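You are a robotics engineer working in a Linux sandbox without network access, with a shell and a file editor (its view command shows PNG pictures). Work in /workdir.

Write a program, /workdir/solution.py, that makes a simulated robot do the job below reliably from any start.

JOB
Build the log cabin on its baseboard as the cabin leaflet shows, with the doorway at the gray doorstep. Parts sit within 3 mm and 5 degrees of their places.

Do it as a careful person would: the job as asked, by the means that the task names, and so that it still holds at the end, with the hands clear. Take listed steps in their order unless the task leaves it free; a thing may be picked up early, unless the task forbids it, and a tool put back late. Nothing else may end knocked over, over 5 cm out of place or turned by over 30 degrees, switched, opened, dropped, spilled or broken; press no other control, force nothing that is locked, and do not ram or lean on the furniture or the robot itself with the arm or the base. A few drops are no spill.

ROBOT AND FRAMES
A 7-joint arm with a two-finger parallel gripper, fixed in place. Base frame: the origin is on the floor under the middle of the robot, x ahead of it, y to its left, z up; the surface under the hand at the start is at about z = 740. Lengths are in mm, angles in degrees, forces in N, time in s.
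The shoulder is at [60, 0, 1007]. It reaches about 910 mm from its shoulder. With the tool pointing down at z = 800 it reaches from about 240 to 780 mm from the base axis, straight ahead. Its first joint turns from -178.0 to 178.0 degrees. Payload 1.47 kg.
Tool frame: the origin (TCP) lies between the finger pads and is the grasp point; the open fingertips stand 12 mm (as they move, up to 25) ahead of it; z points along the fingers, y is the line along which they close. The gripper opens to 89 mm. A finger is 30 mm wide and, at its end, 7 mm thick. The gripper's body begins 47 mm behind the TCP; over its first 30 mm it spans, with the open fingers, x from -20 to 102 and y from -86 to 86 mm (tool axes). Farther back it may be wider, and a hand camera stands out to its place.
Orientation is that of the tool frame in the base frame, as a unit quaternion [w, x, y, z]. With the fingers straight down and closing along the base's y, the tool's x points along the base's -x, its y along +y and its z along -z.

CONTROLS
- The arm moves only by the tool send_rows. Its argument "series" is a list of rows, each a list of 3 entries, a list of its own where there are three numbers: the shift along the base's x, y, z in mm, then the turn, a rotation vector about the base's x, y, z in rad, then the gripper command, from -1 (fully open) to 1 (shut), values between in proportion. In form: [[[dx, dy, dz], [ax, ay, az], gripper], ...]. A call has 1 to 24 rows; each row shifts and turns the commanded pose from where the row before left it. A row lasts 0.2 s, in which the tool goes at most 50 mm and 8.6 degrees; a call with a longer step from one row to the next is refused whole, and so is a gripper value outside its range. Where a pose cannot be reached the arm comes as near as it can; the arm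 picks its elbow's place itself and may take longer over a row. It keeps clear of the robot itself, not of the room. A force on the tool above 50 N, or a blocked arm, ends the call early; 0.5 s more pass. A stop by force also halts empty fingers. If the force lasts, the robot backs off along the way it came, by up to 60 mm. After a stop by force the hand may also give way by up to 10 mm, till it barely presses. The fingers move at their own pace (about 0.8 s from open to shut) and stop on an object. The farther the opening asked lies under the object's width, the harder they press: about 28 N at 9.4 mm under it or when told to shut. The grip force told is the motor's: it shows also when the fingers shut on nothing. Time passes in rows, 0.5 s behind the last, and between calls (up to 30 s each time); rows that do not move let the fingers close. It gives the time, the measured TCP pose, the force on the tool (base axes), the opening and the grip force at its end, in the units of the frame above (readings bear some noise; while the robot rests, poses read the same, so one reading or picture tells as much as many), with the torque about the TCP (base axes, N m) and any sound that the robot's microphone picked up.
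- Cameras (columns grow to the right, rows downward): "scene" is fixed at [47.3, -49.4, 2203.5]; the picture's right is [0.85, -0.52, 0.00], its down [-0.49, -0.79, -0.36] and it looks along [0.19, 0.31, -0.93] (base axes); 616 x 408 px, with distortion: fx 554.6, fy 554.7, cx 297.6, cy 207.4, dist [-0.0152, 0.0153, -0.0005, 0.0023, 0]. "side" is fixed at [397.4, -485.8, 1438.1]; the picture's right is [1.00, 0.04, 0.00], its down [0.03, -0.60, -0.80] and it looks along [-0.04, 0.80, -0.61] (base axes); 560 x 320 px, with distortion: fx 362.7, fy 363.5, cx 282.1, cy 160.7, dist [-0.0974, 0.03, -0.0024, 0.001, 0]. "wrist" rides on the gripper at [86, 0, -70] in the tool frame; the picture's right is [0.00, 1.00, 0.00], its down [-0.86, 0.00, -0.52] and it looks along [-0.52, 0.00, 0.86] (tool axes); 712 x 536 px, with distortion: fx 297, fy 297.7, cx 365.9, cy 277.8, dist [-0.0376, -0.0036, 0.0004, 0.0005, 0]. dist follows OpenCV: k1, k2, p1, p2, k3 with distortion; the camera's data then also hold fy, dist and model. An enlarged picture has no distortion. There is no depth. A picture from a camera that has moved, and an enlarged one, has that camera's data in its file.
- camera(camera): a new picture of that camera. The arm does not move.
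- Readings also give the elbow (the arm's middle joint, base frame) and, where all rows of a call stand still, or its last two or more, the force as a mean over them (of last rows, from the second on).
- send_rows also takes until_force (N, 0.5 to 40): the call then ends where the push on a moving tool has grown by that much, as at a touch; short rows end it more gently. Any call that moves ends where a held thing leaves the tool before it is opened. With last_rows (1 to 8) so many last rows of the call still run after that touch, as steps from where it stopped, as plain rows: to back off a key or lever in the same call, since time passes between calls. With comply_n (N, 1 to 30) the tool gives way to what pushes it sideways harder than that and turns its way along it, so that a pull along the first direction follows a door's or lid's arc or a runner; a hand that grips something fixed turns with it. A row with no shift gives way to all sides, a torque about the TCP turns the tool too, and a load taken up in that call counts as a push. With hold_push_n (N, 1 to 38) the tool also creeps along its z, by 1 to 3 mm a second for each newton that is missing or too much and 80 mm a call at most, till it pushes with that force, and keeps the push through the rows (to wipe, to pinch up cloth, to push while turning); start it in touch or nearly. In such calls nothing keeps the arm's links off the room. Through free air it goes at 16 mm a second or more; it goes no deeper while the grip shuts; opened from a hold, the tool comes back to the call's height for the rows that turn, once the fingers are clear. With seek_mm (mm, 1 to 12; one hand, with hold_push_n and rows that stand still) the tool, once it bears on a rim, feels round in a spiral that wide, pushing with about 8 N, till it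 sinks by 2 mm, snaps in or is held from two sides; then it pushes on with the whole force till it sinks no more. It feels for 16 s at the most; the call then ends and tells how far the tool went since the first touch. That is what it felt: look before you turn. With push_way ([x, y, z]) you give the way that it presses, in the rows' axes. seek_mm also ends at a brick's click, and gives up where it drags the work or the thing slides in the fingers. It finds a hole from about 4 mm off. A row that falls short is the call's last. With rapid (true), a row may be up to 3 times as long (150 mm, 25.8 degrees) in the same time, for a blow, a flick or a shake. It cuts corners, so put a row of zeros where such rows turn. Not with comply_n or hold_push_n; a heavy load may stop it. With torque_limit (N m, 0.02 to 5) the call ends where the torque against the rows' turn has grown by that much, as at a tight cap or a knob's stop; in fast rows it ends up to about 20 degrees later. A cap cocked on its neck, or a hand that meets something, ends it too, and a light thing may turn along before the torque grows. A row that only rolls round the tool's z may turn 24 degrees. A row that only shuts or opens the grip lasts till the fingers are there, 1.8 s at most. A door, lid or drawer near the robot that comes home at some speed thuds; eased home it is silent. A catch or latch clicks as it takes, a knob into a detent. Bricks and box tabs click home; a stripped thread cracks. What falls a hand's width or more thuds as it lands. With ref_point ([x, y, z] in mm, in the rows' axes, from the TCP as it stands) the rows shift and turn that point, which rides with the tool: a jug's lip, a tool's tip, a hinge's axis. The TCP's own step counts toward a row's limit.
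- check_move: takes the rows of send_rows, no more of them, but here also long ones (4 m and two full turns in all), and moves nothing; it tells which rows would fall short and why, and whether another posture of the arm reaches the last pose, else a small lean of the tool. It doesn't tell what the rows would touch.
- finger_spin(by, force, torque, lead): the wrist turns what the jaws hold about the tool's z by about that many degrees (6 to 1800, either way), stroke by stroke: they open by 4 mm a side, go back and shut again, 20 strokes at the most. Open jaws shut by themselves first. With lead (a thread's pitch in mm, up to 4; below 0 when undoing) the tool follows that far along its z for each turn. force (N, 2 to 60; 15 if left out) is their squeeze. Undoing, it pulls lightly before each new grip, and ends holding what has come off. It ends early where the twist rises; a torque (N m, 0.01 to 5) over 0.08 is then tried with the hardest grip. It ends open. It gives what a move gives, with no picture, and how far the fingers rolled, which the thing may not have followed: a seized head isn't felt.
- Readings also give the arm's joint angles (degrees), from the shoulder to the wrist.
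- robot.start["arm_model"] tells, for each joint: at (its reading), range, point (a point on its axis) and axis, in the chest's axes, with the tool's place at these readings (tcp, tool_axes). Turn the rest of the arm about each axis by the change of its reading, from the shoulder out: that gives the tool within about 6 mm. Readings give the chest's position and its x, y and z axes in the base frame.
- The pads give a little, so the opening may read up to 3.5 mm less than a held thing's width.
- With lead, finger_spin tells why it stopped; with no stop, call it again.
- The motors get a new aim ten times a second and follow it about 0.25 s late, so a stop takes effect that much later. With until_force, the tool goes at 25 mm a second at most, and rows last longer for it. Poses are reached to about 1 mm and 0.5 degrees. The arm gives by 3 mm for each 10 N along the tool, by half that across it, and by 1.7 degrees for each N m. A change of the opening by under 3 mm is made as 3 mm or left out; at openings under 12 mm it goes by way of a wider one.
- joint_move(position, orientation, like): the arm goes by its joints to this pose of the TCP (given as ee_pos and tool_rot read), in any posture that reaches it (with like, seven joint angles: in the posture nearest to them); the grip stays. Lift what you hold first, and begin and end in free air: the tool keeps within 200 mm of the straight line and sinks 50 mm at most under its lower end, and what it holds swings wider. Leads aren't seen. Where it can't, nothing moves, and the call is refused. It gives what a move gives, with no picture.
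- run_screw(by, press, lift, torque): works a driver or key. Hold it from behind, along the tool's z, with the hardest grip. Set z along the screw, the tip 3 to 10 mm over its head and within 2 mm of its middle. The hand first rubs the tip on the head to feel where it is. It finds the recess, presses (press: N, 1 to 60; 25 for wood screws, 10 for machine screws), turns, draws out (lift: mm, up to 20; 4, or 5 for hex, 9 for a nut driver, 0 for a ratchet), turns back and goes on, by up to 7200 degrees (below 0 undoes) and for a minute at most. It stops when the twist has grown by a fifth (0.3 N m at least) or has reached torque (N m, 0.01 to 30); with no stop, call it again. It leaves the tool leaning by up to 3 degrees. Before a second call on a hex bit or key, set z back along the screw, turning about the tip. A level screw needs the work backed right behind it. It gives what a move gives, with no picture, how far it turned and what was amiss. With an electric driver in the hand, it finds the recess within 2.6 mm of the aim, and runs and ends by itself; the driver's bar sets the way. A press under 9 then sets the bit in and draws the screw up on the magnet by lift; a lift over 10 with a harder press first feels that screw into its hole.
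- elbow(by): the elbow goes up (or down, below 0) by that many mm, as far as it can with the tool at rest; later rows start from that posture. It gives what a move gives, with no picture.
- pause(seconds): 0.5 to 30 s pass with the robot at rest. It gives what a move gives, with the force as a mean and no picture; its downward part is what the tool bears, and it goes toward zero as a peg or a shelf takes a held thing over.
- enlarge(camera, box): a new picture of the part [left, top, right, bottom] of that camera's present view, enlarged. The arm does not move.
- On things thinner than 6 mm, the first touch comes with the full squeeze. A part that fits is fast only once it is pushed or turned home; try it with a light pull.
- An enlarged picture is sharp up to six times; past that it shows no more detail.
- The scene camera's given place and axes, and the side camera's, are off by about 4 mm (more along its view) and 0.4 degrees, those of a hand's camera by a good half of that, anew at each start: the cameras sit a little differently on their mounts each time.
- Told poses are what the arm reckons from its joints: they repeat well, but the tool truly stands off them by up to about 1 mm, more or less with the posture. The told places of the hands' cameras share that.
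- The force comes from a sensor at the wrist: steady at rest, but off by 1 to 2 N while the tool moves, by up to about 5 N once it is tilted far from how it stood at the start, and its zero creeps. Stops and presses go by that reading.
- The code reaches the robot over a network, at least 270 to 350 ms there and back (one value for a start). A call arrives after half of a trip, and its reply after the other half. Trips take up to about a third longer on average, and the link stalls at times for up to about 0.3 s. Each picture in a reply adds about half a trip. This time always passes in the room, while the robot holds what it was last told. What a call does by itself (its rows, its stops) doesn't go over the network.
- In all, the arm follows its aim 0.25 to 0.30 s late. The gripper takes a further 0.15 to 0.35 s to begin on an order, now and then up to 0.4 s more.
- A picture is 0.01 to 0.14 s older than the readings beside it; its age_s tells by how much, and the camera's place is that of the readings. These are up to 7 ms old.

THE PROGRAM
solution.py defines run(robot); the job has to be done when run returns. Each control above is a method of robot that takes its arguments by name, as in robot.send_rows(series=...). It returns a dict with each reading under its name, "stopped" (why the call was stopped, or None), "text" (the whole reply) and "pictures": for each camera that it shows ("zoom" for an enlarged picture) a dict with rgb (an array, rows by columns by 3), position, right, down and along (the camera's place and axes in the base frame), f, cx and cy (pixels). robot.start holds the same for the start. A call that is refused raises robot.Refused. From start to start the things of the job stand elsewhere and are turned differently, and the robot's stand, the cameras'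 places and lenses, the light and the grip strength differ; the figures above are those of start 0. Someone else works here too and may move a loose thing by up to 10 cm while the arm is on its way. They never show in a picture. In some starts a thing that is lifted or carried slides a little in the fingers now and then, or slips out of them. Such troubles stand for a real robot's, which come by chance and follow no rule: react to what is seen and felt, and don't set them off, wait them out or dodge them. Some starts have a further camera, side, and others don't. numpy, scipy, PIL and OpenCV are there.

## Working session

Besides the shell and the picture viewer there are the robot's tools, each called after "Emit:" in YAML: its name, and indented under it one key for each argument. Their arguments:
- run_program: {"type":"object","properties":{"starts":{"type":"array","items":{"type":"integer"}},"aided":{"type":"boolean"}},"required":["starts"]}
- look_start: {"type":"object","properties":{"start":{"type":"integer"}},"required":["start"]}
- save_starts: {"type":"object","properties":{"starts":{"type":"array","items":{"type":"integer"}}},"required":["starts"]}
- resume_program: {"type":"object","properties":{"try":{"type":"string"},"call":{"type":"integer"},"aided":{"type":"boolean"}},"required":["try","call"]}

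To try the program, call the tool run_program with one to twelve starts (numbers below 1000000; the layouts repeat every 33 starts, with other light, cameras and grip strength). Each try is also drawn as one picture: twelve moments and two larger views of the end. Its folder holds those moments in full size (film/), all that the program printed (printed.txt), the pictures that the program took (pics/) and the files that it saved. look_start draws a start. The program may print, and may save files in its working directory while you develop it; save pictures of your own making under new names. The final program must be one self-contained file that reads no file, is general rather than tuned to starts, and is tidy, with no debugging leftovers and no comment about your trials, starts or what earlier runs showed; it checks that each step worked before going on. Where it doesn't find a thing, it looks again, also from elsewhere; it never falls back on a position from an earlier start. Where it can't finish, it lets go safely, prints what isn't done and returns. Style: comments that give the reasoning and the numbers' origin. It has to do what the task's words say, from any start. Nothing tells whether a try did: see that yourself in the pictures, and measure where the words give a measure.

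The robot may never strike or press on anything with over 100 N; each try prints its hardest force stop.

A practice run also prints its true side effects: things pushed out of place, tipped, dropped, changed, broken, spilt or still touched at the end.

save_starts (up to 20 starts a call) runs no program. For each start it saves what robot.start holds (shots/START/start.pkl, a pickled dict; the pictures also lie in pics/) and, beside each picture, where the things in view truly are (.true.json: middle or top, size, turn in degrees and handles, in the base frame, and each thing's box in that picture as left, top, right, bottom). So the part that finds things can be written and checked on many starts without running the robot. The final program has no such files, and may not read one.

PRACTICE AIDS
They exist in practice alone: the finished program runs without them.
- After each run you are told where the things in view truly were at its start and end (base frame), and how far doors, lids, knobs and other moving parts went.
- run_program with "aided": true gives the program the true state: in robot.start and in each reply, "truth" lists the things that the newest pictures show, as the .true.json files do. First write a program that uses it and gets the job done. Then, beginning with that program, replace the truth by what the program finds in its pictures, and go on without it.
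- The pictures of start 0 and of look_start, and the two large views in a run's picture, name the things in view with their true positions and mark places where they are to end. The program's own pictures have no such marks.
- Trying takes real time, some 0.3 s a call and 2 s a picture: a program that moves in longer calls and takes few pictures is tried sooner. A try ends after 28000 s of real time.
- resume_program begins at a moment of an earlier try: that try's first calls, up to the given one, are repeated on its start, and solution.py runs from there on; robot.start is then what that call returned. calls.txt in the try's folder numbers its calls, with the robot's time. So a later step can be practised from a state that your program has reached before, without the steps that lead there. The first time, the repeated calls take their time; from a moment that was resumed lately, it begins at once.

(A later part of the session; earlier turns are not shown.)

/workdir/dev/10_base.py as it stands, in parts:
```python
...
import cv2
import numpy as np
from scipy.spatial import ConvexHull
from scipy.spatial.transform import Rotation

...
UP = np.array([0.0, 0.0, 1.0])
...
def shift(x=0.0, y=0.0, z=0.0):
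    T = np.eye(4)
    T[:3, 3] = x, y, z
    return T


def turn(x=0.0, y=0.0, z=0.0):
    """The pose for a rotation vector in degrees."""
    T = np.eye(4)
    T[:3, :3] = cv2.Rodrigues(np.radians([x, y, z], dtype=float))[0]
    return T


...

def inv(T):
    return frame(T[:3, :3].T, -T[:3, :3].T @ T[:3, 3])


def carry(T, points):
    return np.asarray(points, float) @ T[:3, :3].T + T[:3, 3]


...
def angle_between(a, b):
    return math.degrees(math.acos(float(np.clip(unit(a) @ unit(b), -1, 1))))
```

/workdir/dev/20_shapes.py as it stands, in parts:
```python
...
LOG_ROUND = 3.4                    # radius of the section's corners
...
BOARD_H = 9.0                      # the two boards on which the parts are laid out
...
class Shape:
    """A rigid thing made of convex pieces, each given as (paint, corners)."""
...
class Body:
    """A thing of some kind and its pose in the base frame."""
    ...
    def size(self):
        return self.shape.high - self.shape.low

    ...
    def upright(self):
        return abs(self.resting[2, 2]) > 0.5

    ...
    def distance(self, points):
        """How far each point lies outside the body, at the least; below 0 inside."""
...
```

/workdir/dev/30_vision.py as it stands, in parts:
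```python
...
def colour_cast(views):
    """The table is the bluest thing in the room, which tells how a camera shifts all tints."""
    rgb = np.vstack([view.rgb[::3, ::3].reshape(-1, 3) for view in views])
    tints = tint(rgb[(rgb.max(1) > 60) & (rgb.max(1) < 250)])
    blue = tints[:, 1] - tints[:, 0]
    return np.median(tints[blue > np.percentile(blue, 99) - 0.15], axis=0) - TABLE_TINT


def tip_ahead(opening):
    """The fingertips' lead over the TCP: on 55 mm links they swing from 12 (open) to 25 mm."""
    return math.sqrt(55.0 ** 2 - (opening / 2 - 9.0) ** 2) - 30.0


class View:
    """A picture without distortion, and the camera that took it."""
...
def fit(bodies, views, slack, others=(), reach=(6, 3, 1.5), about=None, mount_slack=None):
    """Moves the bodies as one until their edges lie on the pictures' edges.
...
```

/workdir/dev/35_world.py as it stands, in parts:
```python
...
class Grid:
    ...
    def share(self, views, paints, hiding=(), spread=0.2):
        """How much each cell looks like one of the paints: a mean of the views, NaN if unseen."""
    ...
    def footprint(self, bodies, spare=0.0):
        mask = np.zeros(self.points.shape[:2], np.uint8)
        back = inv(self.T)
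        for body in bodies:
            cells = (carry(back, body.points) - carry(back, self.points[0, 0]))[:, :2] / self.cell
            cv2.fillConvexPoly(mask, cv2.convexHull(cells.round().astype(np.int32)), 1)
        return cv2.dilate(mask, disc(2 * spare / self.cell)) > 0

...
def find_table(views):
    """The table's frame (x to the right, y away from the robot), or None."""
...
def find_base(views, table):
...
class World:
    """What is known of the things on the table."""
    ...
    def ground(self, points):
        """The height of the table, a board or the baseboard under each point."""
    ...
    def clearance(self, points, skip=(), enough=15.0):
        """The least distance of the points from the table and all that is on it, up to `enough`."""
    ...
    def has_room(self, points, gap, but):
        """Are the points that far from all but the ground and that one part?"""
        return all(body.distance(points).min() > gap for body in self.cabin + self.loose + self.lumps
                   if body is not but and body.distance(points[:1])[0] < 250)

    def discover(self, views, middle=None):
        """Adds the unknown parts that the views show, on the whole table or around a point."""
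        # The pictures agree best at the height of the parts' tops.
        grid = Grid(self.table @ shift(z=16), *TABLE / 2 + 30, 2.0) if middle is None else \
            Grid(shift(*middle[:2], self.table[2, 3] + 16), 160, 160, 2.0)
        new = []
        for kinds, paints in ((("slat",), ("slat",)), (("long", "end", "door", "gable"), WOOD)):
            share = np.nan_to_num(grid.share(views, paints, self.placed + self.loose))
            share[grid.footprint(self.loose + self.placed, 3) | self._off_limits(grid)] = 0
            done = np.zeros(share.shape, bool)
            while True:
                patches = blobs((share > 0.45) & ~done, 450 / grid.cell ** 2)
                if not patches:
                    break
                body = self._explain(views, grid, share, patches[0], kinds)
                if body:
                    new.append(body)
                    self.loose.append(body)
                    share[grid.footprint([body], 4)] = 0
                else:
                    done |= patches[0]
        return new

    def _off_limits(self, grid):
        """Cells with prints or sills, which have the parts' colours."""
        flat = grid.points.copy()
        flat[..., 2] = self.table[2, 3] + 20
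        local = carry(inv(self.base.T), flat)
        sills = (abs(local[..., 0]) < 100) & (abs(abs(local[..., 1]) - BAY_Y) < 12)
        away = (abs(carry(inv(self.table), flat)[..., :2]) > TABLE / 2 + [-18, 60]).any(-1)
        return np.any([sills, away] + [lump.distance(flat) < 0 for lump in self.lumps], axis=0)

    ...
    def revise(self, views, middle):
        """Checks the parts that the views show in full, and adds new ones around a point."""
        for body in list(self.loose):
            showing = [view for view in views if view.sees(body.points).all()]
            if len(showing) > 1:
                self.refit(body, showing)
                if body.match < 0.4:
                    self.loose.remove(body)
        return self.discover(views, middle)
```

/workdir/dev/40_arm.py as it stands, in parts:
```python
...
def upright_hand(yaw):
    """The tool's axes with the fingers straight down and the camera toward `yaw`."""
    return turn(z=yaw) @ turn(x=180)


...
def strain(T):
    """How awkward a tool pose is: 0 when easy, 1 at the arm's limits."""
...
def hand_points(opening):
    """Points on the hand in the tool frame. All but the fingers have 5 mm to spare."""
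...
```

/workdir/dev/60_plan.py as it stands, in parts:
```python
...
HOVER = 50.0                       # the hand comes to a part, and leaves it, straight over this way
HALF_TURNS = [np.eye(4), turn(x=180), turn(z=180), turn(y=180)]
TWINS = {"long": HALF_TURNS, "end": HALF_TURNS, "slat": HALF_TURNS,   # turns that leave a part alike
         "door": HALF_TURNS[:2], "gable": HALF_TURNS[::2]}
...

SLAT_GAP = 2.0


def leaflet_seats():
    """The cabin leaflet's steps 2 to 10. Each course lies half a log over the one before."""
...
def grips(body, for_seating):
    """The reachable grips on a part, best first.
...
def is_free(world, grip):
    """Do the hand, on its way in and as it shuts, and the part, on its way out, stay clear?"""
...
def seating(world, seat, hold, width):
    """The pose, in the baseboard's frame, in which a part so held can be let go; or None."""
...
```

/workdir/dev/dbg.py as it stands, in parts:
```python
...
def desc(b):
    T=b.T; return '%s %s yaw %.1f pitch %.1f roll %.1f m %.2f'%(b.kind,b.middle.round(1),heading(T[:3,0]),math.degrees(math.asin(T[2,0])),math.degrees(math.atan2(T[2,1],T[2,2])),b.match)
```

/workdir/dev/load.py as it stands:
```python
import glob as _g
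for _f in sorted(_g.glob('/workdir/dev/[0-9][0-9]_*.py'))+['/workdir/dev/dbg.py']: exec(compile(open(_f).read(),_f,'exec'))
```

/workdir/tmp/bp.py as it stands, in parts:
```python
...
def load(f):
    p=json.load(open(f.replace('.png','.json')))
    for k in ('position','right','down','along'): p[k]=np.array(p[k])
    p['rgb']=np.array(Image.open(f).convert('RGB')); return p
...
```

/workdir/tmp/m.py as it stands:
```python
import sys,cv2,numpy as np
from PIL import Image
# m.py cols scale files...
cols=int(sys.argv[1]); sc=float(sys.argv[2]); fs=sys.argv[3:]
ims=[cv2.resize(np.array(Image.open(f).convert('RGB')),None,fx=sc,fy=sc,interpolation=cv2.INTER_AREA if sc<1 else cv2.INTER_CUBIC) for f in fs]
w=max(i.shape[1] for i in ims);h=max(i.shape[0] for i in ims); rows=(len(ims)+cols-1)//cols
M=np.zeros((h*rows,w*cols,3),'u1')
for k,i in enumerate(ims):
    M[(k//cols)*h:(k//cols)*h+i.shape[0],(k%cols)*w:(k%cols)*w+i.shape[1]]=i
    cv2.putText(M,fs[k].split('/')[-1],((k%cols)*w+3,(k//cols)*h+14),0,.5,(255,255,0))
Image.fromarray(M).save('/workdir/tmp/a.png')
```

```bash
cd /workdir; cat > tmp/lg.sh <<'E'
#!/bin/bash
# lg.sh run-prefix [pattern]
for d in /workdir/runs/$1*; do echo "## $d"; grep -v "^ *File\|^    \|^Traceback" $d/log.txt | grep -E "${2:-.}" | cut -c1-${3:-170}; done
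E
chmod +x tmp/lg.sh; tmp/lg.sh 016 "map|line_up|seated|==|TROUB|Err|!|put|Troub|sound"
```

```text
## /workdir/runs/016_start0
57 map base [308.8 384.1 756.2] yaw -64.0 pitch 0.0 roll 0.2 m 0.73 mount [1.39, 2.58, 1.92, 0.19, 0.07, -0.12] tz 740.8 boards 2 lumps 3 {'long': 4, 'end': 6, 'slat': 4,
74  line_up dhold [0.03, 0.46, -0.54, 0.01, 0.1, 0.06] m 0.68 dbase [0.31, -0.6, -0.02] m 0.78
79  seated h 0.3
86 == left end of course 1 off 0.6 [-0.3  0.3 -0.3 -0.1  0.2 -0. ] m 0.64 t 157
103  line_up dhold [0.04, 0.46, -0.08, 0.01, -0.25, 0.04] m 0.69 dbase [-1.01, -0.38, 0.02] m 0.75
108  seated h 0.3
114 == right end of course 1 off 0.6 [ 0.1  0.4 -0.2 -0.2  0.1  0.1] m 0.65 t 204
133  line_up dhold [0.03, 0.36, -0.23, 0.0, -0.05, 0.07] m 0.71 dbase [-0.04, -0.68, -0.11] m 0.76
138  seated h 0.2
144 == back long of course 2 off 0.7 [ 0.  -0.6  0.   0.1 -0.1  0. ] m 0.77 t 256
165  line_up dhold [-0.54, 0.46, -0.44, 0.01, 0.24, 0.08] m 0.66 dbase [-0.29, 0.44, 0.11] m 0.80
170  seated h 0.2
176 == left door of course 2 off 1.6 [1.3 0.4 0.  0.1 0.6 0.3] m 0.72 t 314
195  line_up dhold [0.65, 0.41, 0.06, -0.0, 0.05, 0.04] m 0.70 dbase [-0.91, 0.03, -0.02] m 0.78
200  seated h 0.2
206 == right door of course 2 off 1.1 [-0.9  0.5 -0.1 -0.   0.3 -0. ] m 0.72 t 367
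223  line_up dhold [-0.04, 0.5, 0.03, 0.01, -0.0, -0.01] m 0.65 dbase [0.48, -0.69, -0.15] m 0.72
228  seated h 0.5
235 == left end of course 3 off 0.8 [-0.  -0.5  0.4  0.2  0.1  0.1] m 0.75 t 418
252  line_up dhold [0.31, 0.43, -0.32, 0.01, -0.07, 0.11] m 0.69 dbase [-0.6, -0.59, -0.04] m 0.78
257  seated h 0.0
263 == right end of course 3 off 0.8 [-0.3 -0.5 -0.3  0.2  0.1 -0.1] m 0.72 t 465
280  line_up dhold [0.29, 0.54, -0.19, 0.0, -0.14, -0.04] m 0.71 dbase [0.08, -0.59, 0.04] m 0.70
285  seated h 0.1
291 == back long of course 4 off 0.6 [ 0.3 -0.3  0.1 -0.2 -0.1  0.1] m 0.77 t 514
310  line_up dhold [-0.51, 0.45, -0.5, 0.0, 0.16, 0.06] m 0.66 dbase [0.56, 0.6, -0.03] m 0.80
315  seated h 0.4
321 == left door of course 4 off 1.8 [-1.5 -0.3  0.5  0.2  0.5  0.1] m 0.72 t 570
340  line_up dhold [0.03, 0.48, 0.22, 0.01, -0.07, 0.01] m 0.68 dbase [-0.76, 0.59, -0.02] m 0.76
346  line_up dhold [-0.02, 0.03, 0.09, 0.0, 0.07, -0.04] m 0.64 dbase [-0.09, -0.11, -0.0] m 0.78
351  seated h 0.7
357 == right door of course 4 off 1.0 [-0.6  0.6  0.1 -0.   0.3 -0.2] m 0.74 t 641
375  line_up dhold [0.01, 0.45, -0.2, -0.0, 0.03, -0.03] m 0.65 dbase [1.08, -0.63, 0.04] m 0.74
380  seated h 0.0
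386 == left end of course 5 off 1.1 [-1.  -0.4 -0.2  0.1  0.1 -0. ] m 0.73 t 691
403  line_up dhold [0.59, 0.43, -0.15, 0.01, -0.07, 0.09] m 0.68 dbase [-0.78, -0.35, -0.0] m 0.81
408  seated h 0.3
414 == right end of course 5 off 0.8 [-0.3  0.2 -0.1 -0.1  0.1  0.4] m 0.69 t 742
432  line_up dhold [0.72, 0.56, 0.0, 0.02, -0.01, 0.13] m 0.67 dbase [-0.02, -0.66, 0.05] m 0.71
438  line_up dhold [-0.0, 0.01, 0.01, 0.01, -0.06, -0.03] m 0.68 dbase [-0.9, -0.12, -0.53] m 0.75
443  seated h 2.6
449 == back long of course 6 off 9.1 [-0.8  1.8  3.1  0.1  0.3 -1.2] m 0.33 t 806
466  line_up dhold [0.0, -0.0, 0.0, 0.0, 0.0, 0.0] m 0.57 dbase [-0.47, -0.01, -0.76] m 0.05
TROUBLE the baseboard isn't where it was seen
<run_path>.Trouble: the baseboard isn't where it was seen
## /workdir/runs/016_start4
57 map base [473.1 -28.9 756.3] yaw -89.4 pitch 0.0 roll 0.2 m 0.75 mount [1.07, 1.16, -1.04, -0.19, 0.26, -0.03] tz 740.8 boards 2 lumps 3 {'long': 4, 'end': 6, 'slat': 
74  line_up dhold [0.74, -0.27, -0.57, -0.0, 0.51, -0.05] m 0.62 dbase [-0.14, -0.44, 0.1] m 0.66
79  seated h -0.0
85 == left end of course 1 off 0.8 [-0.6 -0.1 -0.3 -0.   0.2 -0.1] m 0.68 t 154
104  line_up dhold [0.24, -0.23, -0.76, -0.0, 0.42, -0.08] m 0.66 dbase [-0.32, -0.46, 0.01] m 0.64
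109  seated h 0.0
115 == right end of course 1 off 1.1 [-0.7  0.2 -0.6 -0.1  0.2 -0. ] m 0.68 t 204
TROUBLE stopped in row 6: the force on the tool changed by as much as was asked; the commanded pose now lies on the row's line, as far along as the tool got
<run_path>.Trouble: stopped in row 6: the force on the tool changed by as much as was asked; the commanded pose now lies on the row's line, as far along as the tool got
```

```bash
cd /workdir; R=runs/016_start0; python3 tmp/m.py 3 0.9 $R/o0432.jpg $R/o0438.jpg $R/o0446.jpg $R/o0449.jpg $R/o0466.jpg $R/o0321.jpg; tail -22 runs/016_start4/log.txt | head -8; tail -8 runs/016_start4/calls.txt
```

```text
    else: _run(Counting(robot))
          ~~~~^^^^^^^^^^^^^^^^^
  File "solution.py", line 1466, in run
    Builder(robot).build(seats)
    ~~~~~~~~~~~~~~~~~~~~^^^^^^^
  File "solution.py", line 1446, in build
    body = self.seat(seat, self.fetch(seat))
                           ~~~~~~~~~~^^^^^^
120 213.0 s pause
121 213.3 s enlarge
122 215.6 s send_rows
123 218.5 s send_rows
124 219.9 s pause
125 220.2 s enlarge
126 221.7 s send_rows
127 223.7 s send_rows
```

View /workdir/tmp/a.png

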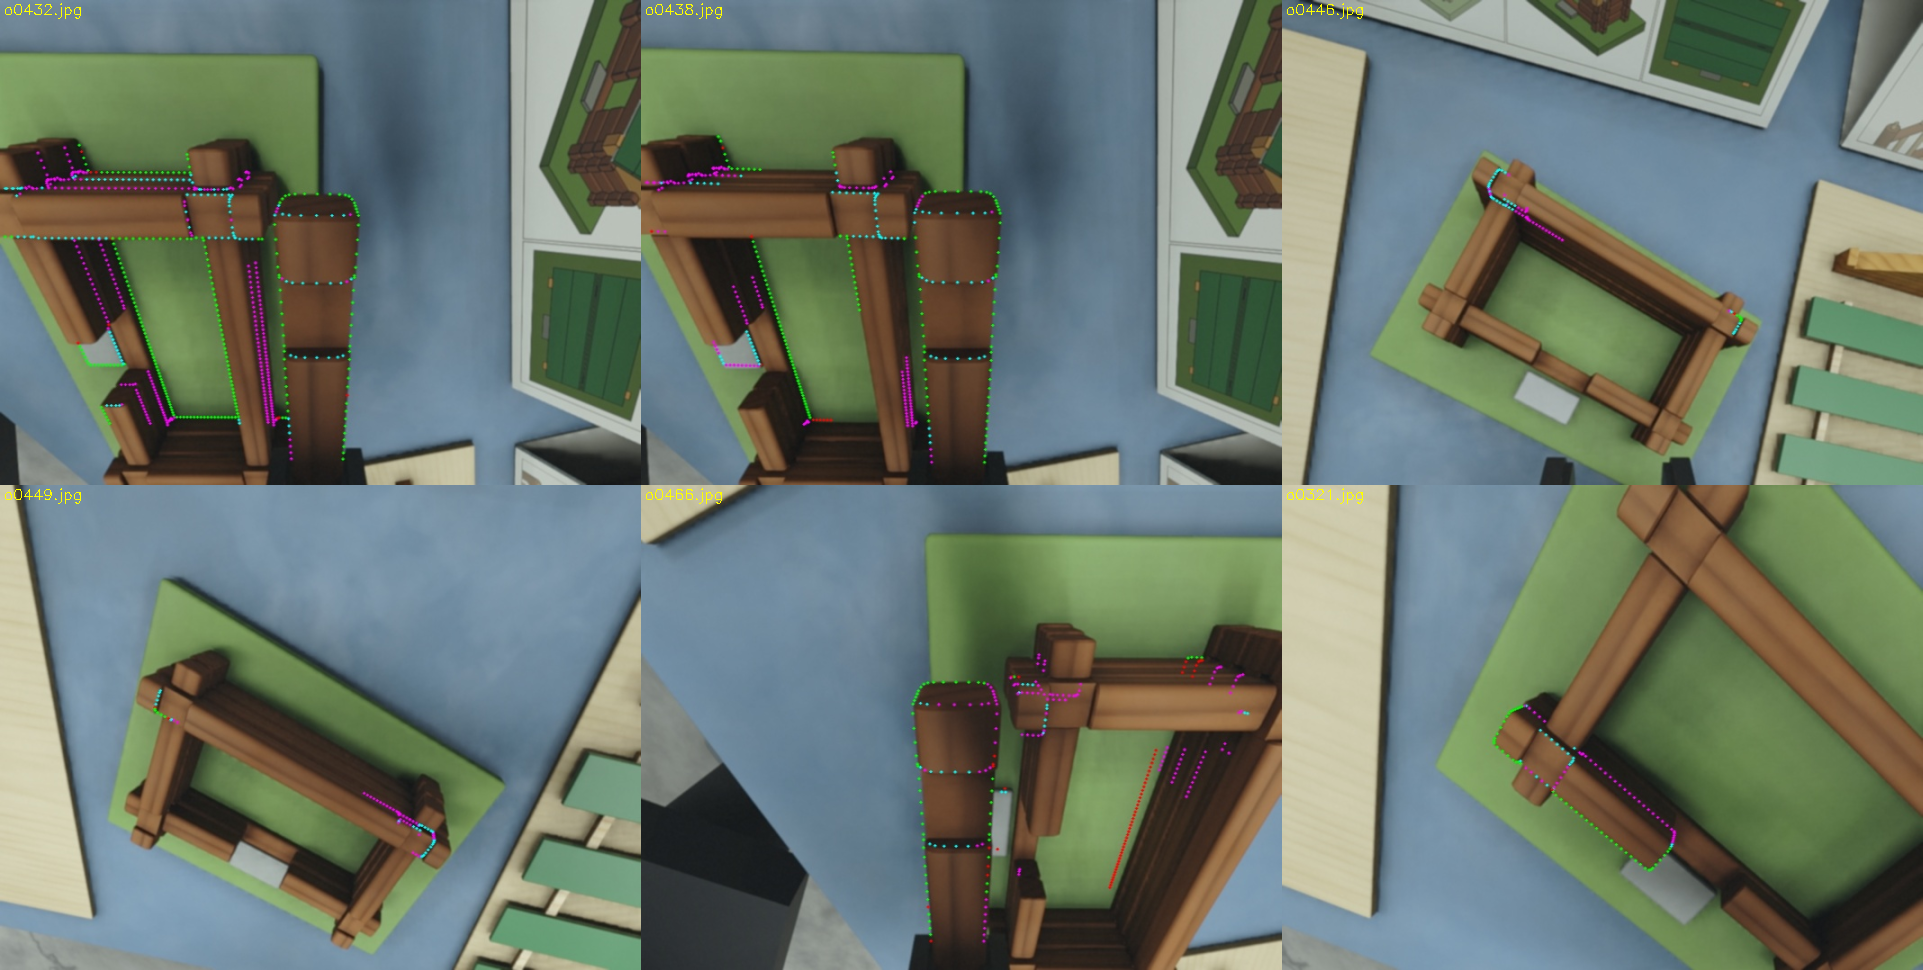

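```bash
cd /workdir; python3 - <<'E'
s=open('dev/10_base.py').read()
old=s[s.index("def inv(T):"):s.index("def carry")]
s=s.replace(old,"").replace("import numpy as np\n","import numpy as np\nfrom numpy.linalg import inv\n")
open('dev/10_base.py','w').write(s)

s=open('dev/35_world.py').read()
s=s.replace('''        for body in list(self.loose):
            showing''','''        for board in self.boards:
            fit([board], views, [1, 1, 0.01, 0.01, 0.01, 0.2], self.cabin + self.loose, (3, 1.5))
        for body in list(self.loose):
            showing''')
open('dev/35_world.py','w').write(s)

s=open('dev/60_plan.py').read()
s+='''def tipping(world, body):
    """Tool poses that lift a lying part's overhanging side until it stands up; or None.

    The hand leans out from the ledge. Its lower pad takes the part's lower corner and
    follows it round the far one, past the balance (61 degrees for a log, 69 for a gable).
    """
    lying = body.T @ body.resting
    radius, past = (0.0, 5.0) if body.kind == "gable" else (LOG_ROUND, 3.0)
    for flip, hand, lean in itertools.product((0, 180), (0, 180), (45, 36)):
        F = lying @ turn(z=flip)                               # the part tips toward this frame's y
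        points = carry(inv(F), body.points)
        low, high = points.min(0), points.max(0)
        if lying[2, 2] < 0.999 or body.kind == "gable" and (inv(F) @ body.T)[1, 2] > 0:
            continue
        pivot = F @ shift(0, high[1] - radius, low[2] + radius)
        way = []
        for angle in range(0, 81, 4):
            # The far corner rolls on the ground. Once the part is steeper than
            # the pad, the pad's tip pushes its underside.
            rolled = pivot @ shift(y=radius * math.radians(angle))
            corner = carry(turn(x=-angle), [0, low[1] - high[1] + 2 * radius, 0])
            tip = corner + carry(turn(x=-max(angle, 90 - lean)), [0, past, -radius])
            way.append(rolled @ shift(*tip) @ turn(x=lean)
                       @ shift(0, TIPPING_OPEN / 2, tip_ahead(TIPPING_OPEN)) @ upright_hand(hand))
        # The pad starts 2.5 mm short of the corner.
        way.insert(0, shift(*-2.5 * (F @ turn(x=lean))[:3, 1]) @ way[0])
        checks = way[::4] + [T @ shift(z=-back) for T in (way[0], way[-1]) for back in (20, HOVER)]
        standing = carry(pivot @ shift(y=radius * math.pi / 2) @ turn(x=-90) @ inv(pivot) @ body.T,
                         body.shape.at[::4])
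        if (all(strain(T) < 0.9 for T in checks)
                and all(world.clearance(carry(T, hand_points(TIPPING_OPEN)), [body], 2) > 0.8
                        for T in checks)
                and abs(np.median(world.ground(standing)) - standing[:, 2].min()) < 1.5
                and world.has_room(standing, 8.0, body)):
            return way
    return None


def ledge_spots(world, body):
    """Poses along the boards' edges in which the lying part could be tipped upright."""
    lying = Body(body.kind, inv(body.resting))
    low, high = lying.points.min(0), lying.points.max(0)
    # A good third of the way to its weight's middle stays on the board.
    overhang = 22.0 if body.kind == "gable" else 5.5
    spots = []
    for board, yaw, flip in itertools.product(world.boards, (0, 90, 180, 270), (0, 180)):
        half = abs(carry(turn(z=yaw), board.shape.high))
        edge = board.T @ turn(z=yaw) @ shift(0, -half[1], BOARD_H)     # its y leads onto the board
        pose = turn(z=flip) @ lying.T
        near = carry(pose, body.shape.points)[:, 1].min()
        reach = half[0] - 0.3 * (high - low)[0]
        spots += [edge @ shift(along, -overhang - near, -low[2]) @ pose
                  for along in np.arange(-reach, reach, 15.0)]
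    for T in sorted(spots, key=lambda T: abs(radius(T[:3, 3]) - 480)):
        trial = Body(body.kind, T)
        if world.has_room(carry(T, body.shape.at[::4]), 10.0, body) and tipping(world, trial):
            yield T


'''
s=s.replace("    radius, past = (0.0","    fillet, past = (0.0").replace("- radius, low[2] + radius)","- fillet, low[2] + fillet)").replace("y=radius *","y=fillet *").replace("2 * radius, 0]","2 * fillet, 0]").replace("past, -radius]","past, -fillet]")
s=s.replace("SLAT_GAP = 2.0\n\n\n","").replace("HALF_TURNS = [","SLAT_GAP = 2.0\nTIPPING_OPEN = 40\nHALF_TURNS = [",1)
open('dev/60_plan.py','w').write(s)
E
cat > tmp/mkworld.py <<'E'
exec(open('/workdir/dev/load.py').read())
for s in (1,2,22,25,28,31):
    log=pickle.load(open(glob.glob(f'runs/011_start{s}/log.pkl')[-1],'rb'))
    V=[View(p,89) for t,p in log['views']]; cast=colour_cast(V)
    for v in V: v.cast=cast
    table=find_table(V); base=find_base(V,table); base.T[2,3]=log['touch'][1][2,3]-tip_ahead(0)
    mount=fit([base],V,[4,4,.2,.1,.1,1],reach=(4,2,1.5),mount_slack=[3,3,3,.4,.4,.4])
    w=World(V,table,base); w.discover(V)
    pk=lambda L:[(b.kind,b.T,b.shape.points if b.kind=='lump' else None) for b in L]
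    pickle.dump(dict(table=w.table,base=w.base.T,placed=[],loose=pk(w.loose),boards=pk(w.boards),lumps=pk(w.lumps)),open(f'tmp/w{s}.pkl','wb'))
    print(s,{k:sum(b.kind==k for b in w.loose) for k in TWINS})
E
python3 tmp/mkworld.py
cat >> dev/dbg.py <<'E'
def world_of(S):
    if isinstance(S,str): S=pickle.load(open(S,'rb'))
    w=World.__new__(World); w.table=S['table']; w.base=Body('base',S['base'])
    for k in ('placed','loose','boards','lumps'): setattr(w,k,[Body(a,T,None if P is None else Shape([('table',P)])) for a,T,P in S[k]])
    return w
E
cat > tmp/t14.py <<'E'
exec(open('/workdir/dev/load.py').read())
import sys
for f in sys.argv[1:]:
    w=world_of(f); print('##',f); seats=leaflet_seats()
    for b in list(w.loose):
        t0=time.time(); seat=[s for s in seats if s.kind==b.kind][-1]
        d=b.upright and next((g for g in grips(b,True) if is_free(w,g) and seating(w,seat,g.hold,g.width) is not None),None)
        if d: continue
        g=next((g for g in grips(b,False) if is_free(w,g)),None)
        msg=''
        if not b.upright:
            w.loose.remove(b); L=[carry(inv(w.table),T[:3,3])[:2].round() for T in ledge_spots(w,b)]; w.loose.append(b)
            msg='ledges %d %s'%(len(L),L[:1])
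        print(desc(b),'r %.0f'%radius(b.middle),'grip',g and ('lean %.0f open %.0f'%(angle_between(g.T[:3,2],-UP),g.opening)),msg,'t %.1f'%(time.time()-t0))
E
python3 tmp/t14.py tmp/w{1,2,22,25,28,31}.pkl
```

```text
1 {'long': 4, 'end': 6, 'slat': 4, 'door': 4, 'gable': 2}
2 {'long': 4, 'end': 6, 'slat': 4, 'door': 5, 'gable': 2}
22 {'long': 4, 'end': 6, 'slat': 4, 'door': 4, 'gable': 2}
25 {'long': 3, 'end': 6, 'slat': 4, 'door': 4, 'gable': 3}
28 {'long': 4, 'end': 6, 'slat': 4, 'door': 4, 'gable': 2}
31 {'long': 4, 'end': 6, 'slat': 4, 'door': 4, 'gable': 2}
## tmp/w1.pkl
long [250.3 719.6 748. ] yaw -39.5 pitch -0.0 roll 90.0 m 0.00 r 744 grip lean 15 open 26 ledges 0 [] t 0.5
end [-15.1 467.9 748. ] yaw 130.0 pitch -0.0 roll 90.0 m 0.00 r 474 grip lean 15 open 32 ledges 10 [array([-361., -248.])] t 0.9
door [320.8 564.8 759.5] yaw -131.7 pitch 0.0 roll -0.0 m 0.00 r 622 grip lean 0 open 26  t 0.0
door [327.8 483.5 748. ] yaw 49.7 pitch -0.0 roll 90.0 m 0.00 r 553 grip None ledges 0 [] t 2.3
door [737.8  27.1 748. ] yaw -114.7 pitch 0.0 roll 90.0 m 0.00 r 678 grip lean 0 open 32 ledges 0 [] t 1.1
## tmp/w2.pkl
gable [ 536.8 -177.   775. ] yaw -85.9 pitch -0.0 roll -0.0 m 0.00 r 509 grip None  t 12.4
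door [ 363.8 -301.4  753.4] yaw 49.5 pitch 8.7 roll 90.0 m 0.00 r 428 grip lean 9 open 32 ledges 17 [array([448., -86.])] t 1.6
door [ 540.7 -180.3  759.1] yaw -85.9 pitch 0.0 roll -0.0 m 0.00 r 513 grip None  t 5.5
## tmp/w22.pkl
door [512.2 133.9 759.3] yaw -162.4 pitch 0.0 roll -0.0 m 0.00 r 472 grip lean 0 open 26  t 0.0
door [ 307.2 -503.6  747.8] yaw -7.0 pitch 0.0 roll 90.0 m 0.00 r 561 grip lean 10 open 36 ledges 8 [array([ 434., -265.])] t 1.1
## tmp/w25.pkl
gable [811.4 223.  761.9] yaw 130.5 pitch 0.5 roll 55.1 m 0.00 r 784 grip lean 25 open 38 ledges 0 [] t 0.5
## tmp/w28.pkl
gable [667.9 299.9 763.9] yaw -45.3 pitch -0.1 roll -49.5 m 0.00 r 678 grip lean 25 open 71 ledges 0 [] t 0.6
door [608.8 127.3 748.3] yaw 50.2 pitch 0.0 roll 90.0 m 0.00 r 563 grip lean 10 open 36 ledges 24 [array([ 440., -143.])] t 1.4
## tmp/w31.pkl
gable [813.2 162.8 748.5] yaw 49.3 pitch -0.0 roll 90.0 m 0.00 r 771 grip lean 15 open 63 ledges 0 [] t 0.3
long [261.4 778.7 760.1] yaw -44.9 pitch -0.0 roll -0.0 m 0.00 r 804 grip lean 31 open 30  t 0.3
```

```bash
cd /workdir; python3 - <<'E'
s=open('dev/35_world.py').read()
old=s[s.index("                if body:\n                    new.append"):s.index("    def _off_limits")]
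new='''                if body and self._admit(body):
                    new.append(body)
                    share[grid.footprint([body], 4)] = 0
                else:
                    done |= patches[0]
        return [body for body in new if body in self.loose]

    def _admit(self, body):
        """Adds the part, unless it lies inside one that shows more of its outline."""
        inside = [other for other in self.loose + self.placed if other.near(body, 0)
                  and min(other.distance(carry(body.T, body.shape.at[::4])).min(),
                          body.distance(carry(other.T, other.shape.at[::4])).min()) < -3]
        if any(other in self.placed or other.match * other.size[0] > body.match * body.size[0]
               for other in inside):
            return False
        self.loose = [other for other in self.loose if other not in inside] + [body]
        return True

'''
s=s.replace(old,new)
open('dev/35_world.py','w').write(s)
E
python3 tmp/mkworld.py
cat > tmp/t14.py <<'E'
exec(open('/workdir/dev/load.py').read())
import sys
for f in sys.argv[1:]:
    w=world_of(f); print('##',f)
    for seat in leaflet_seats():
        t0=time.time(); parts=[b for b in w.loose if b.kind==seat.kind]
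        if not parts: print('none',seat.name); continue
        b=min(parts,key=lambda p:(not p.upright,radius(p.middle)))
        d=b.upright and next((g for g in grips(b,True) if is_free(w,g) and seating(w,seat,g.hold,g.width) is not None),None)
        g=d or next((g for g in grips(b,False) if is_free(w,g)),None)
        w.loose.remove(b); msg=''
        if not b.upright:
            L=[carry(inv(w.table),T[:3,3])[:2].round() for T in ledge_spots(w,b)]
            msg='ledges %d %s'%(len(L),L[:1])
        if not d: print(seat.name,desc(b),'r %.0f'%radius(b.middle),'grip',g and ('lean %.0f open %.0f'%(angle_between(g.T[:3,2],-UP),g.opening)),msg,'t %.1f'%(time.time()-t0))
        w.placed.append(Body(b.kind,w.base.T@seat.T))
E
python3 tmp/t14.py tmp/w{1,2,22,25,28,31}.pkl
```

```text
1 {'long': 4, 'end': 6, 'slat': 4, 'door': 4, 'gable': 2}
2 {'long': 4, 'end': 6, 'slat': 4, 'door': 4, 'gable': 2}
22 {'long': 4, 'end': 6, 'slat': 4, 'door': 4, 'gable': 2}
25 {'long': 3, 'end': 6, 'slat': 4, 'door': 4, 'gable': 3}
28 {'long': 4, 'end': 6, 'slat': 4, 'door': 4, 'gable': 2}
31 {'long': 4, 'end': 6, 'slat': 4, 'door': 4, 'gable': 2}
## tmp/w1.pkl
right door of course 2 door [320.8 564.8 759.5] yaw -131.7 pitch 0.0 roll -0.0 m 0.00 r 622 grip lean 0 open 26  t 0.0
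left door of course 4 door [327.8 483.5 748. ] yaw 49.7 pitch -0.0 roll 90.0 m 0.00 r 553 grip None ledges 32 [array([ 421., -244.])] t 3.2
right door of course 4 door [737.8  27.1 748. ] yaw -114.7 pitch 0.0 roll 90.0 m 0.00 r 678 grip lean 0 open 32 ledges 32 [array([ 421., -244.])] t 2.5
right end of course 5 end [-15.1 467.9 748. ] yaw 130.0 pitch -0.0 roll 90.0 m 0.00 r 474 grip lean 15 open 32 ledges 38 [array([-361., -248.])] t 2.5
front long of course 6 long [250.3 719.6 748. ] yaw -39.5 pitch -0.0 roll 90.0 m 0.00 r 744 grip lean 15 open 26 ledges 28 [array([-353., -247.])] t 2.5
## tmp/w2.pkl
right door of course 4 door [ 363.8 -301.4  753.4] yaw 49.5 pitch 8.7 roll 90.0 m 0.00 r 428 grip lean 9 open 32 ledges 71 [array([ 448., -101.])] t 2.7
## tmp/w22.pkl
right door of course 2 door [512.2 133.9 759.3] yaw -162.4 pitch 0.0 roll -0.0 m 0.00 r 472 grip lean 0 open 26  t 0.0
right door of course 4 door [ 307.2 -503.6  747.8] yaw -7.0 pitch 0.0 roll 90.0 m 0.00 r 561 grip lean 10 open 36 ledges 26 [array([ 434., -265.])] t 2.4
## tmp/w25.pkl
none front long of course 6
## tmp/w28.pkl
right door of course 4 door [608.8 127.3 748.3] yaw 50.2 pitch 0.0 roll 90.0 m 0.00 r 563 grip lean 10 open 36 ledges 62 [array([ 440., -158.])] t 2.8
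right gable of course 7 gable [667.9 299.9 763.9] yaw -45.3 pitch -0.1 roll -49.5 m 0.00 r 678 grip lean 25 open 71 ledges 0 [] t 1.6
## tmp/w31.pkl
front long of course 6 long [261.4 778.7 760.1] yaw -44.9 pitch -0.0 roll -0.0 m 0.00 r 804 grip lean 31 open 30  t 0.3
right gable of course 7 gable [813.2 162.8 748.5] yaw 49.3 pitch -0.0 roll 90.0 m 0.00 r 771 grip lean 15 open 63 ledges 0 [] t 1.2
```

```bash
cd /workdir; ls; ls dev tmp runs 2>/dev/null; wc -l dev/*.py; cat dev/10_base.py dev/20_shapes.py
```

```text
dev
pics
runs
shots
solution.py
start0
tmp
dev:
10_base.py
20_shapes.py
30_vision.py
35_world.py
40_arm.py
50_scout.py
60_plan.py
70_build.py
dbg.py
e1.py
e2.py
e3.py
e4.py
e5.py
e6.py
e7.py
load.py
mk.sh
res.sh
xlib.py
zz_debug.py

runs:
003_start13
004_start13
005_start13
006_start1
006_start28
007_start0
008_start0
009_start0
010_start0
011_start1
011_start12
011_start2
011_start22
011_start25
011_start28
011_start31
012_start0
013_start0
014_start0
015_start0
016_start0
016_start4

tmp:
a.png
b.png
bp.py
lg.sh
m.py
mkworld.py
mont.py
pfit.py
pfit2.py
resume.py
sc0.png
sc18.png
sc27.png
sc9.png
t1.py
t10.py
t11.py
t12.py
t13.py
t14.py
t2.py
t3.py
t4.py
t5.py
t6.py
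t7.py
t8.py
t9.py
w1.pkl
w2.pkl
w22.pkl
w25.pkl
w28.pkl
w31.pkl
   83 dev/10_base.py
  172 dev/20_shapes.py
  248 dev/30_vision.py
  316 dev/35_world.py
  160 dev/40_arm.py
  185 dev/50_scout.py
  198 dev/60_plan.py
  171 dev/70_build.py
   30 dev/dbg.py
   20 dev/e1.py
   34 dev/e2.py
   34 dev/e3.py
   20 dev/e4.py
   19 dev/e5.py
   23 dev/e6.py
   55 dev/e7.py
    2 dev/load.py
   46 dev/xlib.py
   89 dev/zz_debug.py
 1905 total
"""Builds the log cabin of the leaflet on its baseboard.

The hand's camera maps the table, and each part's pose is found by fitting a
model of its edges to pictures. A part that lies on its side is first turned
upright. Just above its seat the held part and the cabin are measured in one
picture, so that the errors of the camera's mount and of the arm cancel. Each
part is looked at again once it is let go. Lengths are in mm, angles in degrees.
"""
import functools
import itertools
import math

import cv2
import numpy as np
from numpy.linalg import inv
from scipy.spatial import ConvexHull
from scipy.spatial.transform import Rotation


# ---------------------------------------------------------------- geometry

UP = np.array([0.0, 0.0, 1.0])


def unit(v):
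    v = np.asarray(v, float)
    return v / np.linalg.norm(v, axis=-1, keepdims=True).clip(1e-12)


def wrap(angle):
    return (angle + 180.0) % 360.0 - 180.0


def heading(v):
    return math.degrees(math.atan2(v[1], v[0]))


def level(angle):
    """The level unit vector with that heading."""
    return np.array([math.cos(math.radians(angle)), math.sin(math.radians(angle)), 0.0])


def shift(x=0.0, y=0.0, z=0.0):
    T = np.eye(4)
    T[:3, 3] = x, y, z
    return T


def turn(x=0.0, y=0.0, z=0.0):
    """The pose for a rotation vector in degrees."""
    T = np.eye(4)
    T[:3, :3] = cv2.Rodrigues(np.radians([x, y, z], dtype=float))[0]
    return T


def frame(axes, origin):
    T = shift(*origin)
    T[:3, :3] = axes
    return T


def carry(T, points):
    return np.asarray(points, float) @ T[:3, :3].T + T[:3, 3]


def twist(T):
    """Shift and rotation vector (degrees) of a pose, as six numbers."""
    return np.r_[T[:3, 3], Rotation.from_matrix(T[:3, :3]).as_rotvec(degrees=True)]


def untwist(v):
    return shift(*v[:3]) @ turn(*v[3:])


def blend(a, b, share):
    """The pose that lies that share of the way from a to b."""
    return a @ untwist(share * twist(inv(a) @ b))


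def angle_between(a, b):
    return math.degrees(math.acos(float(np.clip(unit(a) @ unit(b), -1, 1))))


# ---------------------------------------------------------------- the parts
# All sizes were measured in enlarged pictures of the parts. A part's x runs
# along it and its z points up when it stands as in the cabin.

LOG_W, LOG_H = 14.4, 19.5          # section of a log
LOG_ROUND = 3.4                    # radius of the section's corners
CHAMFER = 0.8                      # on the ends and on the notches' shoulders
NOTCH_W, NOTCH_D = 15.8, LOG_H / 4
BAY_X, BAY_Y = 76.0, 38.0          # the walls' middles on the baseboard
BASE_H = 21.2                      # the baseboard's thickness
GABLE_L, GABLE_W, GABLE_H = 134.0, 14.4, 51.2
EAVE_X, EAVE_Z = 58.3, 17.3        # the corner where a gable's slope meets its lip
SLOPE = 30.0
BOARD_H = 9.0                      # the two boards on which the parts are laid out
RAIL_H = 9.5                       # the rails under the slats
SLAT_L, SLAT_W, SLAT_H = 200.0, 32.6, 4.8


class Shape:
    """A rigid thing made of convex pieces, each given as (paint, corners)."""

    def __init__(self, pieces):
        self.paints = [paint for paint, _ in pieces]
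        self.corners = [np.array(c, float) for _, c in pieces]
        self.points = np.vstack(self.corners)
        self.low, self.high = self.points.min(0), self.points.max(0)
        hulls = [ConvexHull(c) for c in self.corners]
        self.planes = [np.unique(h.equations.round(5), axis=0) for h in hulls]
        # For keeping clear of it, pieces that lie in one row count as one solid.
        lanes = {}
        for paint, corners in zip(self.paints, self.corners):
            lanes.setdefault((paint, round(corners[:, 1].mean())), []).extend(corners)
        self.solids = [np.unique(ConvexHull(c).equations.round(5), axis=0) for c in lanes.values()]
        rows = [row for k, hull in enumerate(hulls) for row in self._edge_samples(k, hull)]
        self.at, self.tangent, self.side_a, self.side_b, self.span, self.piece = (
            np.array(column) for column in zip(*rows))

    def _edge_samples(self, k, hull, step=2.5):
        for face, (corners, neighbours) in enumerate(zip(hull.simplices, hull.neighbors)):
            for opposite, other in enumerate(neighbours):
                a, b = hull.equations[face, :3], hull.equations[other, :3]
                if other < face or a @ b > 0.9999:
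                    continue
                p, q = hull.points[np.delete(corners, opposite)]
                length = np.linalg.norm(q - p)
                count = max(1, round(length / step))
                for point in p + np.outer((np.arange(count) + 0.5) / count, q - p):
                    # Where two pieces of one paint join, the picture shows no edge.
                    if not any((planes[:, :3] @ point + planes[:, 3]).max() < 0.02
                               for j, planes in enumerate(self.planes)
                               if j != k and self.paints[j] == self.paints[k]):
                        yield point, (q - p) / length, a, b, length / count, k


def box(x0, x1, y0, y1, z0, z1):
    return list(itertools.product((x0, x1), (y0, y1), (z0, z1)))


def log_section(inset=0.0):
    arc = np.radians([0, 30, 60, 90])
    return [(sy * (LOG_W / 2 - LOG_ROUND + (LOG_ROUND - inset) * math.cos(a)),
             sz * (LOG_H / 2 - LOG_ROUND + (LOG_ROUND - inset) * math.sin(a)))
            for sy in (-1, 1) for sz in (-1, 1) for a in arc]


def log_pieces(length, notches, y=0.0, sill=False):
    """A log; a sill is a log's upper half."""
    floor = 0.0 if sill else -LOG_H
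    cuts = [-length / 2] + [n + s * NOTCH_W / 2 for n in notches for s in (-1, 1)] + [length / 2]
    pieces = [[(x, y + sy, max(sz, floor))
               for x, inset in ((a, CHAMFER), (a + CHAMFER, 0), (b - CHAMFER, 0), (b, CHAMFER))
               for sy, sz in log_section(inset)] for a, b in zip(cuts[::2], cuts[1::2])]
    pieces += [box(n - NOTCH_W / 2 - CHAMFER, n + NOTCH_W / 2 + CHAMFER, y - LOG_W / 2, y + LOG_W / 2,
                   max(-NOTCH_D, floor), NOTCH_D) for n in notches]
    return [("log", corners) for corners in pieces]


def gable_pieces():
    """The origin lies half a log's height over the foot, as for the logs."""
    inner, outer, end = BAY_Y - NOTCH_W / 2, BAY_Y + NOTCH_W / 2, GABLE_L / 2
    outlines = [[(-EAVE_X, NOTCH_D), (EAVE_X, NOTCH_D), (EAVE_X, EAVE_Z), (0, GABLE_H),
                 (-EAVE_X, EAVE_Z)], [(-inner, 0), (inner, 0), (inner, NOTCH_D), (-inner, NOTCH_D)]]
    for s in (-1, 1):
        lip = [(EAVE_X, 0), (end, 0), (end, 19.4), (61.3, 22.0), (EAVE_X, EAVE_Z)]
        foot = [(outer, 0), (EAVE_X, 0), (EAVE_X, NOTCH_D), (outer, NOTCH_D)]
        outlines += [[(s * x, z) for x, z in outline] for outline in (lip, foot)]
    return [("gable", [(x, s * GABLE_W / 2, z - LOG_H / 2) for x, z in outline for s in (-1, 1)])
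            for outline in outlines]


SHAPES = {
    "long": Shape(log_pieces(190.0, (-BAY_X, BAY_X))),
    "end": Shape(log_pieces(114.0, (-BAY_Y, BAY_Y))),
    "door": Shape(log_pieces(75.0, (18.5,))),        # its notch is at the +x end
    "gable": Shape(gable_pieces()),
    "slat": Shape([("slat", box(-SLAT_L / 2, SLAT_L / 2, -SLAT_W / 2, SLAT_W / 2,
                                -SLAT_H / 2, SLAT_H / 2))]),
    "board": Shape([("board", box(-145, 145, -159.5, 159.5, 0, BOARD_H))]),
    # The baseboard's origin lies between its two sills; the doorstep is toward -y.
    "base": Shape([("base", box(-121.8, 121.8, -91.8, 75.6, -BASE_H, -1.5)
                    + box(-118.8, 118.8, -88.8, 72.6, -BASE_H, 0)),
                   ("step", box(-21.2, 21.2, -71.2, -48.8, 0, 5.7))]
                  + log_pieces(190.0, (-BAY_X, BAY_X), -BAY_Y, sill=True)
                  + log_pieces(190.0, (-BAY_X, BAY_X), BAY_Y, sill=True)),
}


class Body:
    """A thing of some kind and its pose in the base frame."""

    def __init__(self, kind, T, shape=None):
        self.kind, self.shape, self.T = kind, shape or SHAPES[kind], T
        self.aloft = False         # in the hand it casts no shadow on its own outline
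        self.match = 0.0           # share of its outline that the last fit found in the pictures

    @property
    def middle(self):
        return carry(self.T, (self.shape.low + self.shape.high) / 2)

    @property
    def points(self):
        return carry(self.T, self.shape.points)

    @property
    def size(self):
        return self.shape.high - self.shape.low

    @property
    def resting(self):
        """The quarter turns about x that bring the body's z nearest to upright."""
        return max((turn(x=angle) for angle in (0, 90, 180, 270)), key=lambda Q: (self.T @ Q)[2, 2])

    @property
    def upright(self):
        return abs(self.resting[2, 2]) > 0.5

    def near(self, other, gap):
        """A rough test: may the two be within that gap?"""
        spans = np.linalg.norm(self.size) + np.linalg.norm(other.size)
        return np.linalg.norm(self.middle - other.middle) < spans / 2 + gap

    def distance(self, points):
        """How far each point lies outside the body, at the least; below 0 inside."""
        local = carry(inv(self.T), points)
        found = np.maximum(local - self.shape.high, self.shape.low - local).max(-1)
        close = found < 25
        found[close] = np.min([(local[close] @ planes[:, :3].T + planes[:, 3]).max(-1, initial=-99)
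                               for planes in self.shape.solids], axis=0)
        return found

    def hits(self, eye, targets, short=0.3):
        """For each target, the piece (or -1) that the sight line meets `short` mm before it."""
        back = inv(self.T)
        eye, targets = carry(back, eye), carry(back, targets)
        rays = targets - eye
        ends = 1 - short / np.linalg.norm(rays, axis=1)
        first, found = ends.copy(), np.full(len(targets), -1)
        with np.errstate(divide="ignore", invalid="ignore"):
            cuts = (np.array([self.shape.low, self.shape.high])[:, None] - eye) / rays
            near = np.flatnonzero(cuts.min(0).max(1) < np.minimum(cuts.max(0).min(1), ends))
            for k, planes in enumerate(self.shape.planes if len(near) else ()):
                # The pieces are shrunk a little, or an edge would hide itself.
                gap = planes[:, :3] @ eye + planes[:, 3] + 0.08
                rate = rays[near] @ planes[:, :3].T
                cut = -gap / rate
                enter = np.where(rate < 0, cut, 0).max(1)
                leave = np.where(rate >= 0, cut, np.inf).min(1)
                met = (enter < leave) & (enter < first[near])
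                first[near[met]], found[near[met]] = enter[met], k
        return found
```

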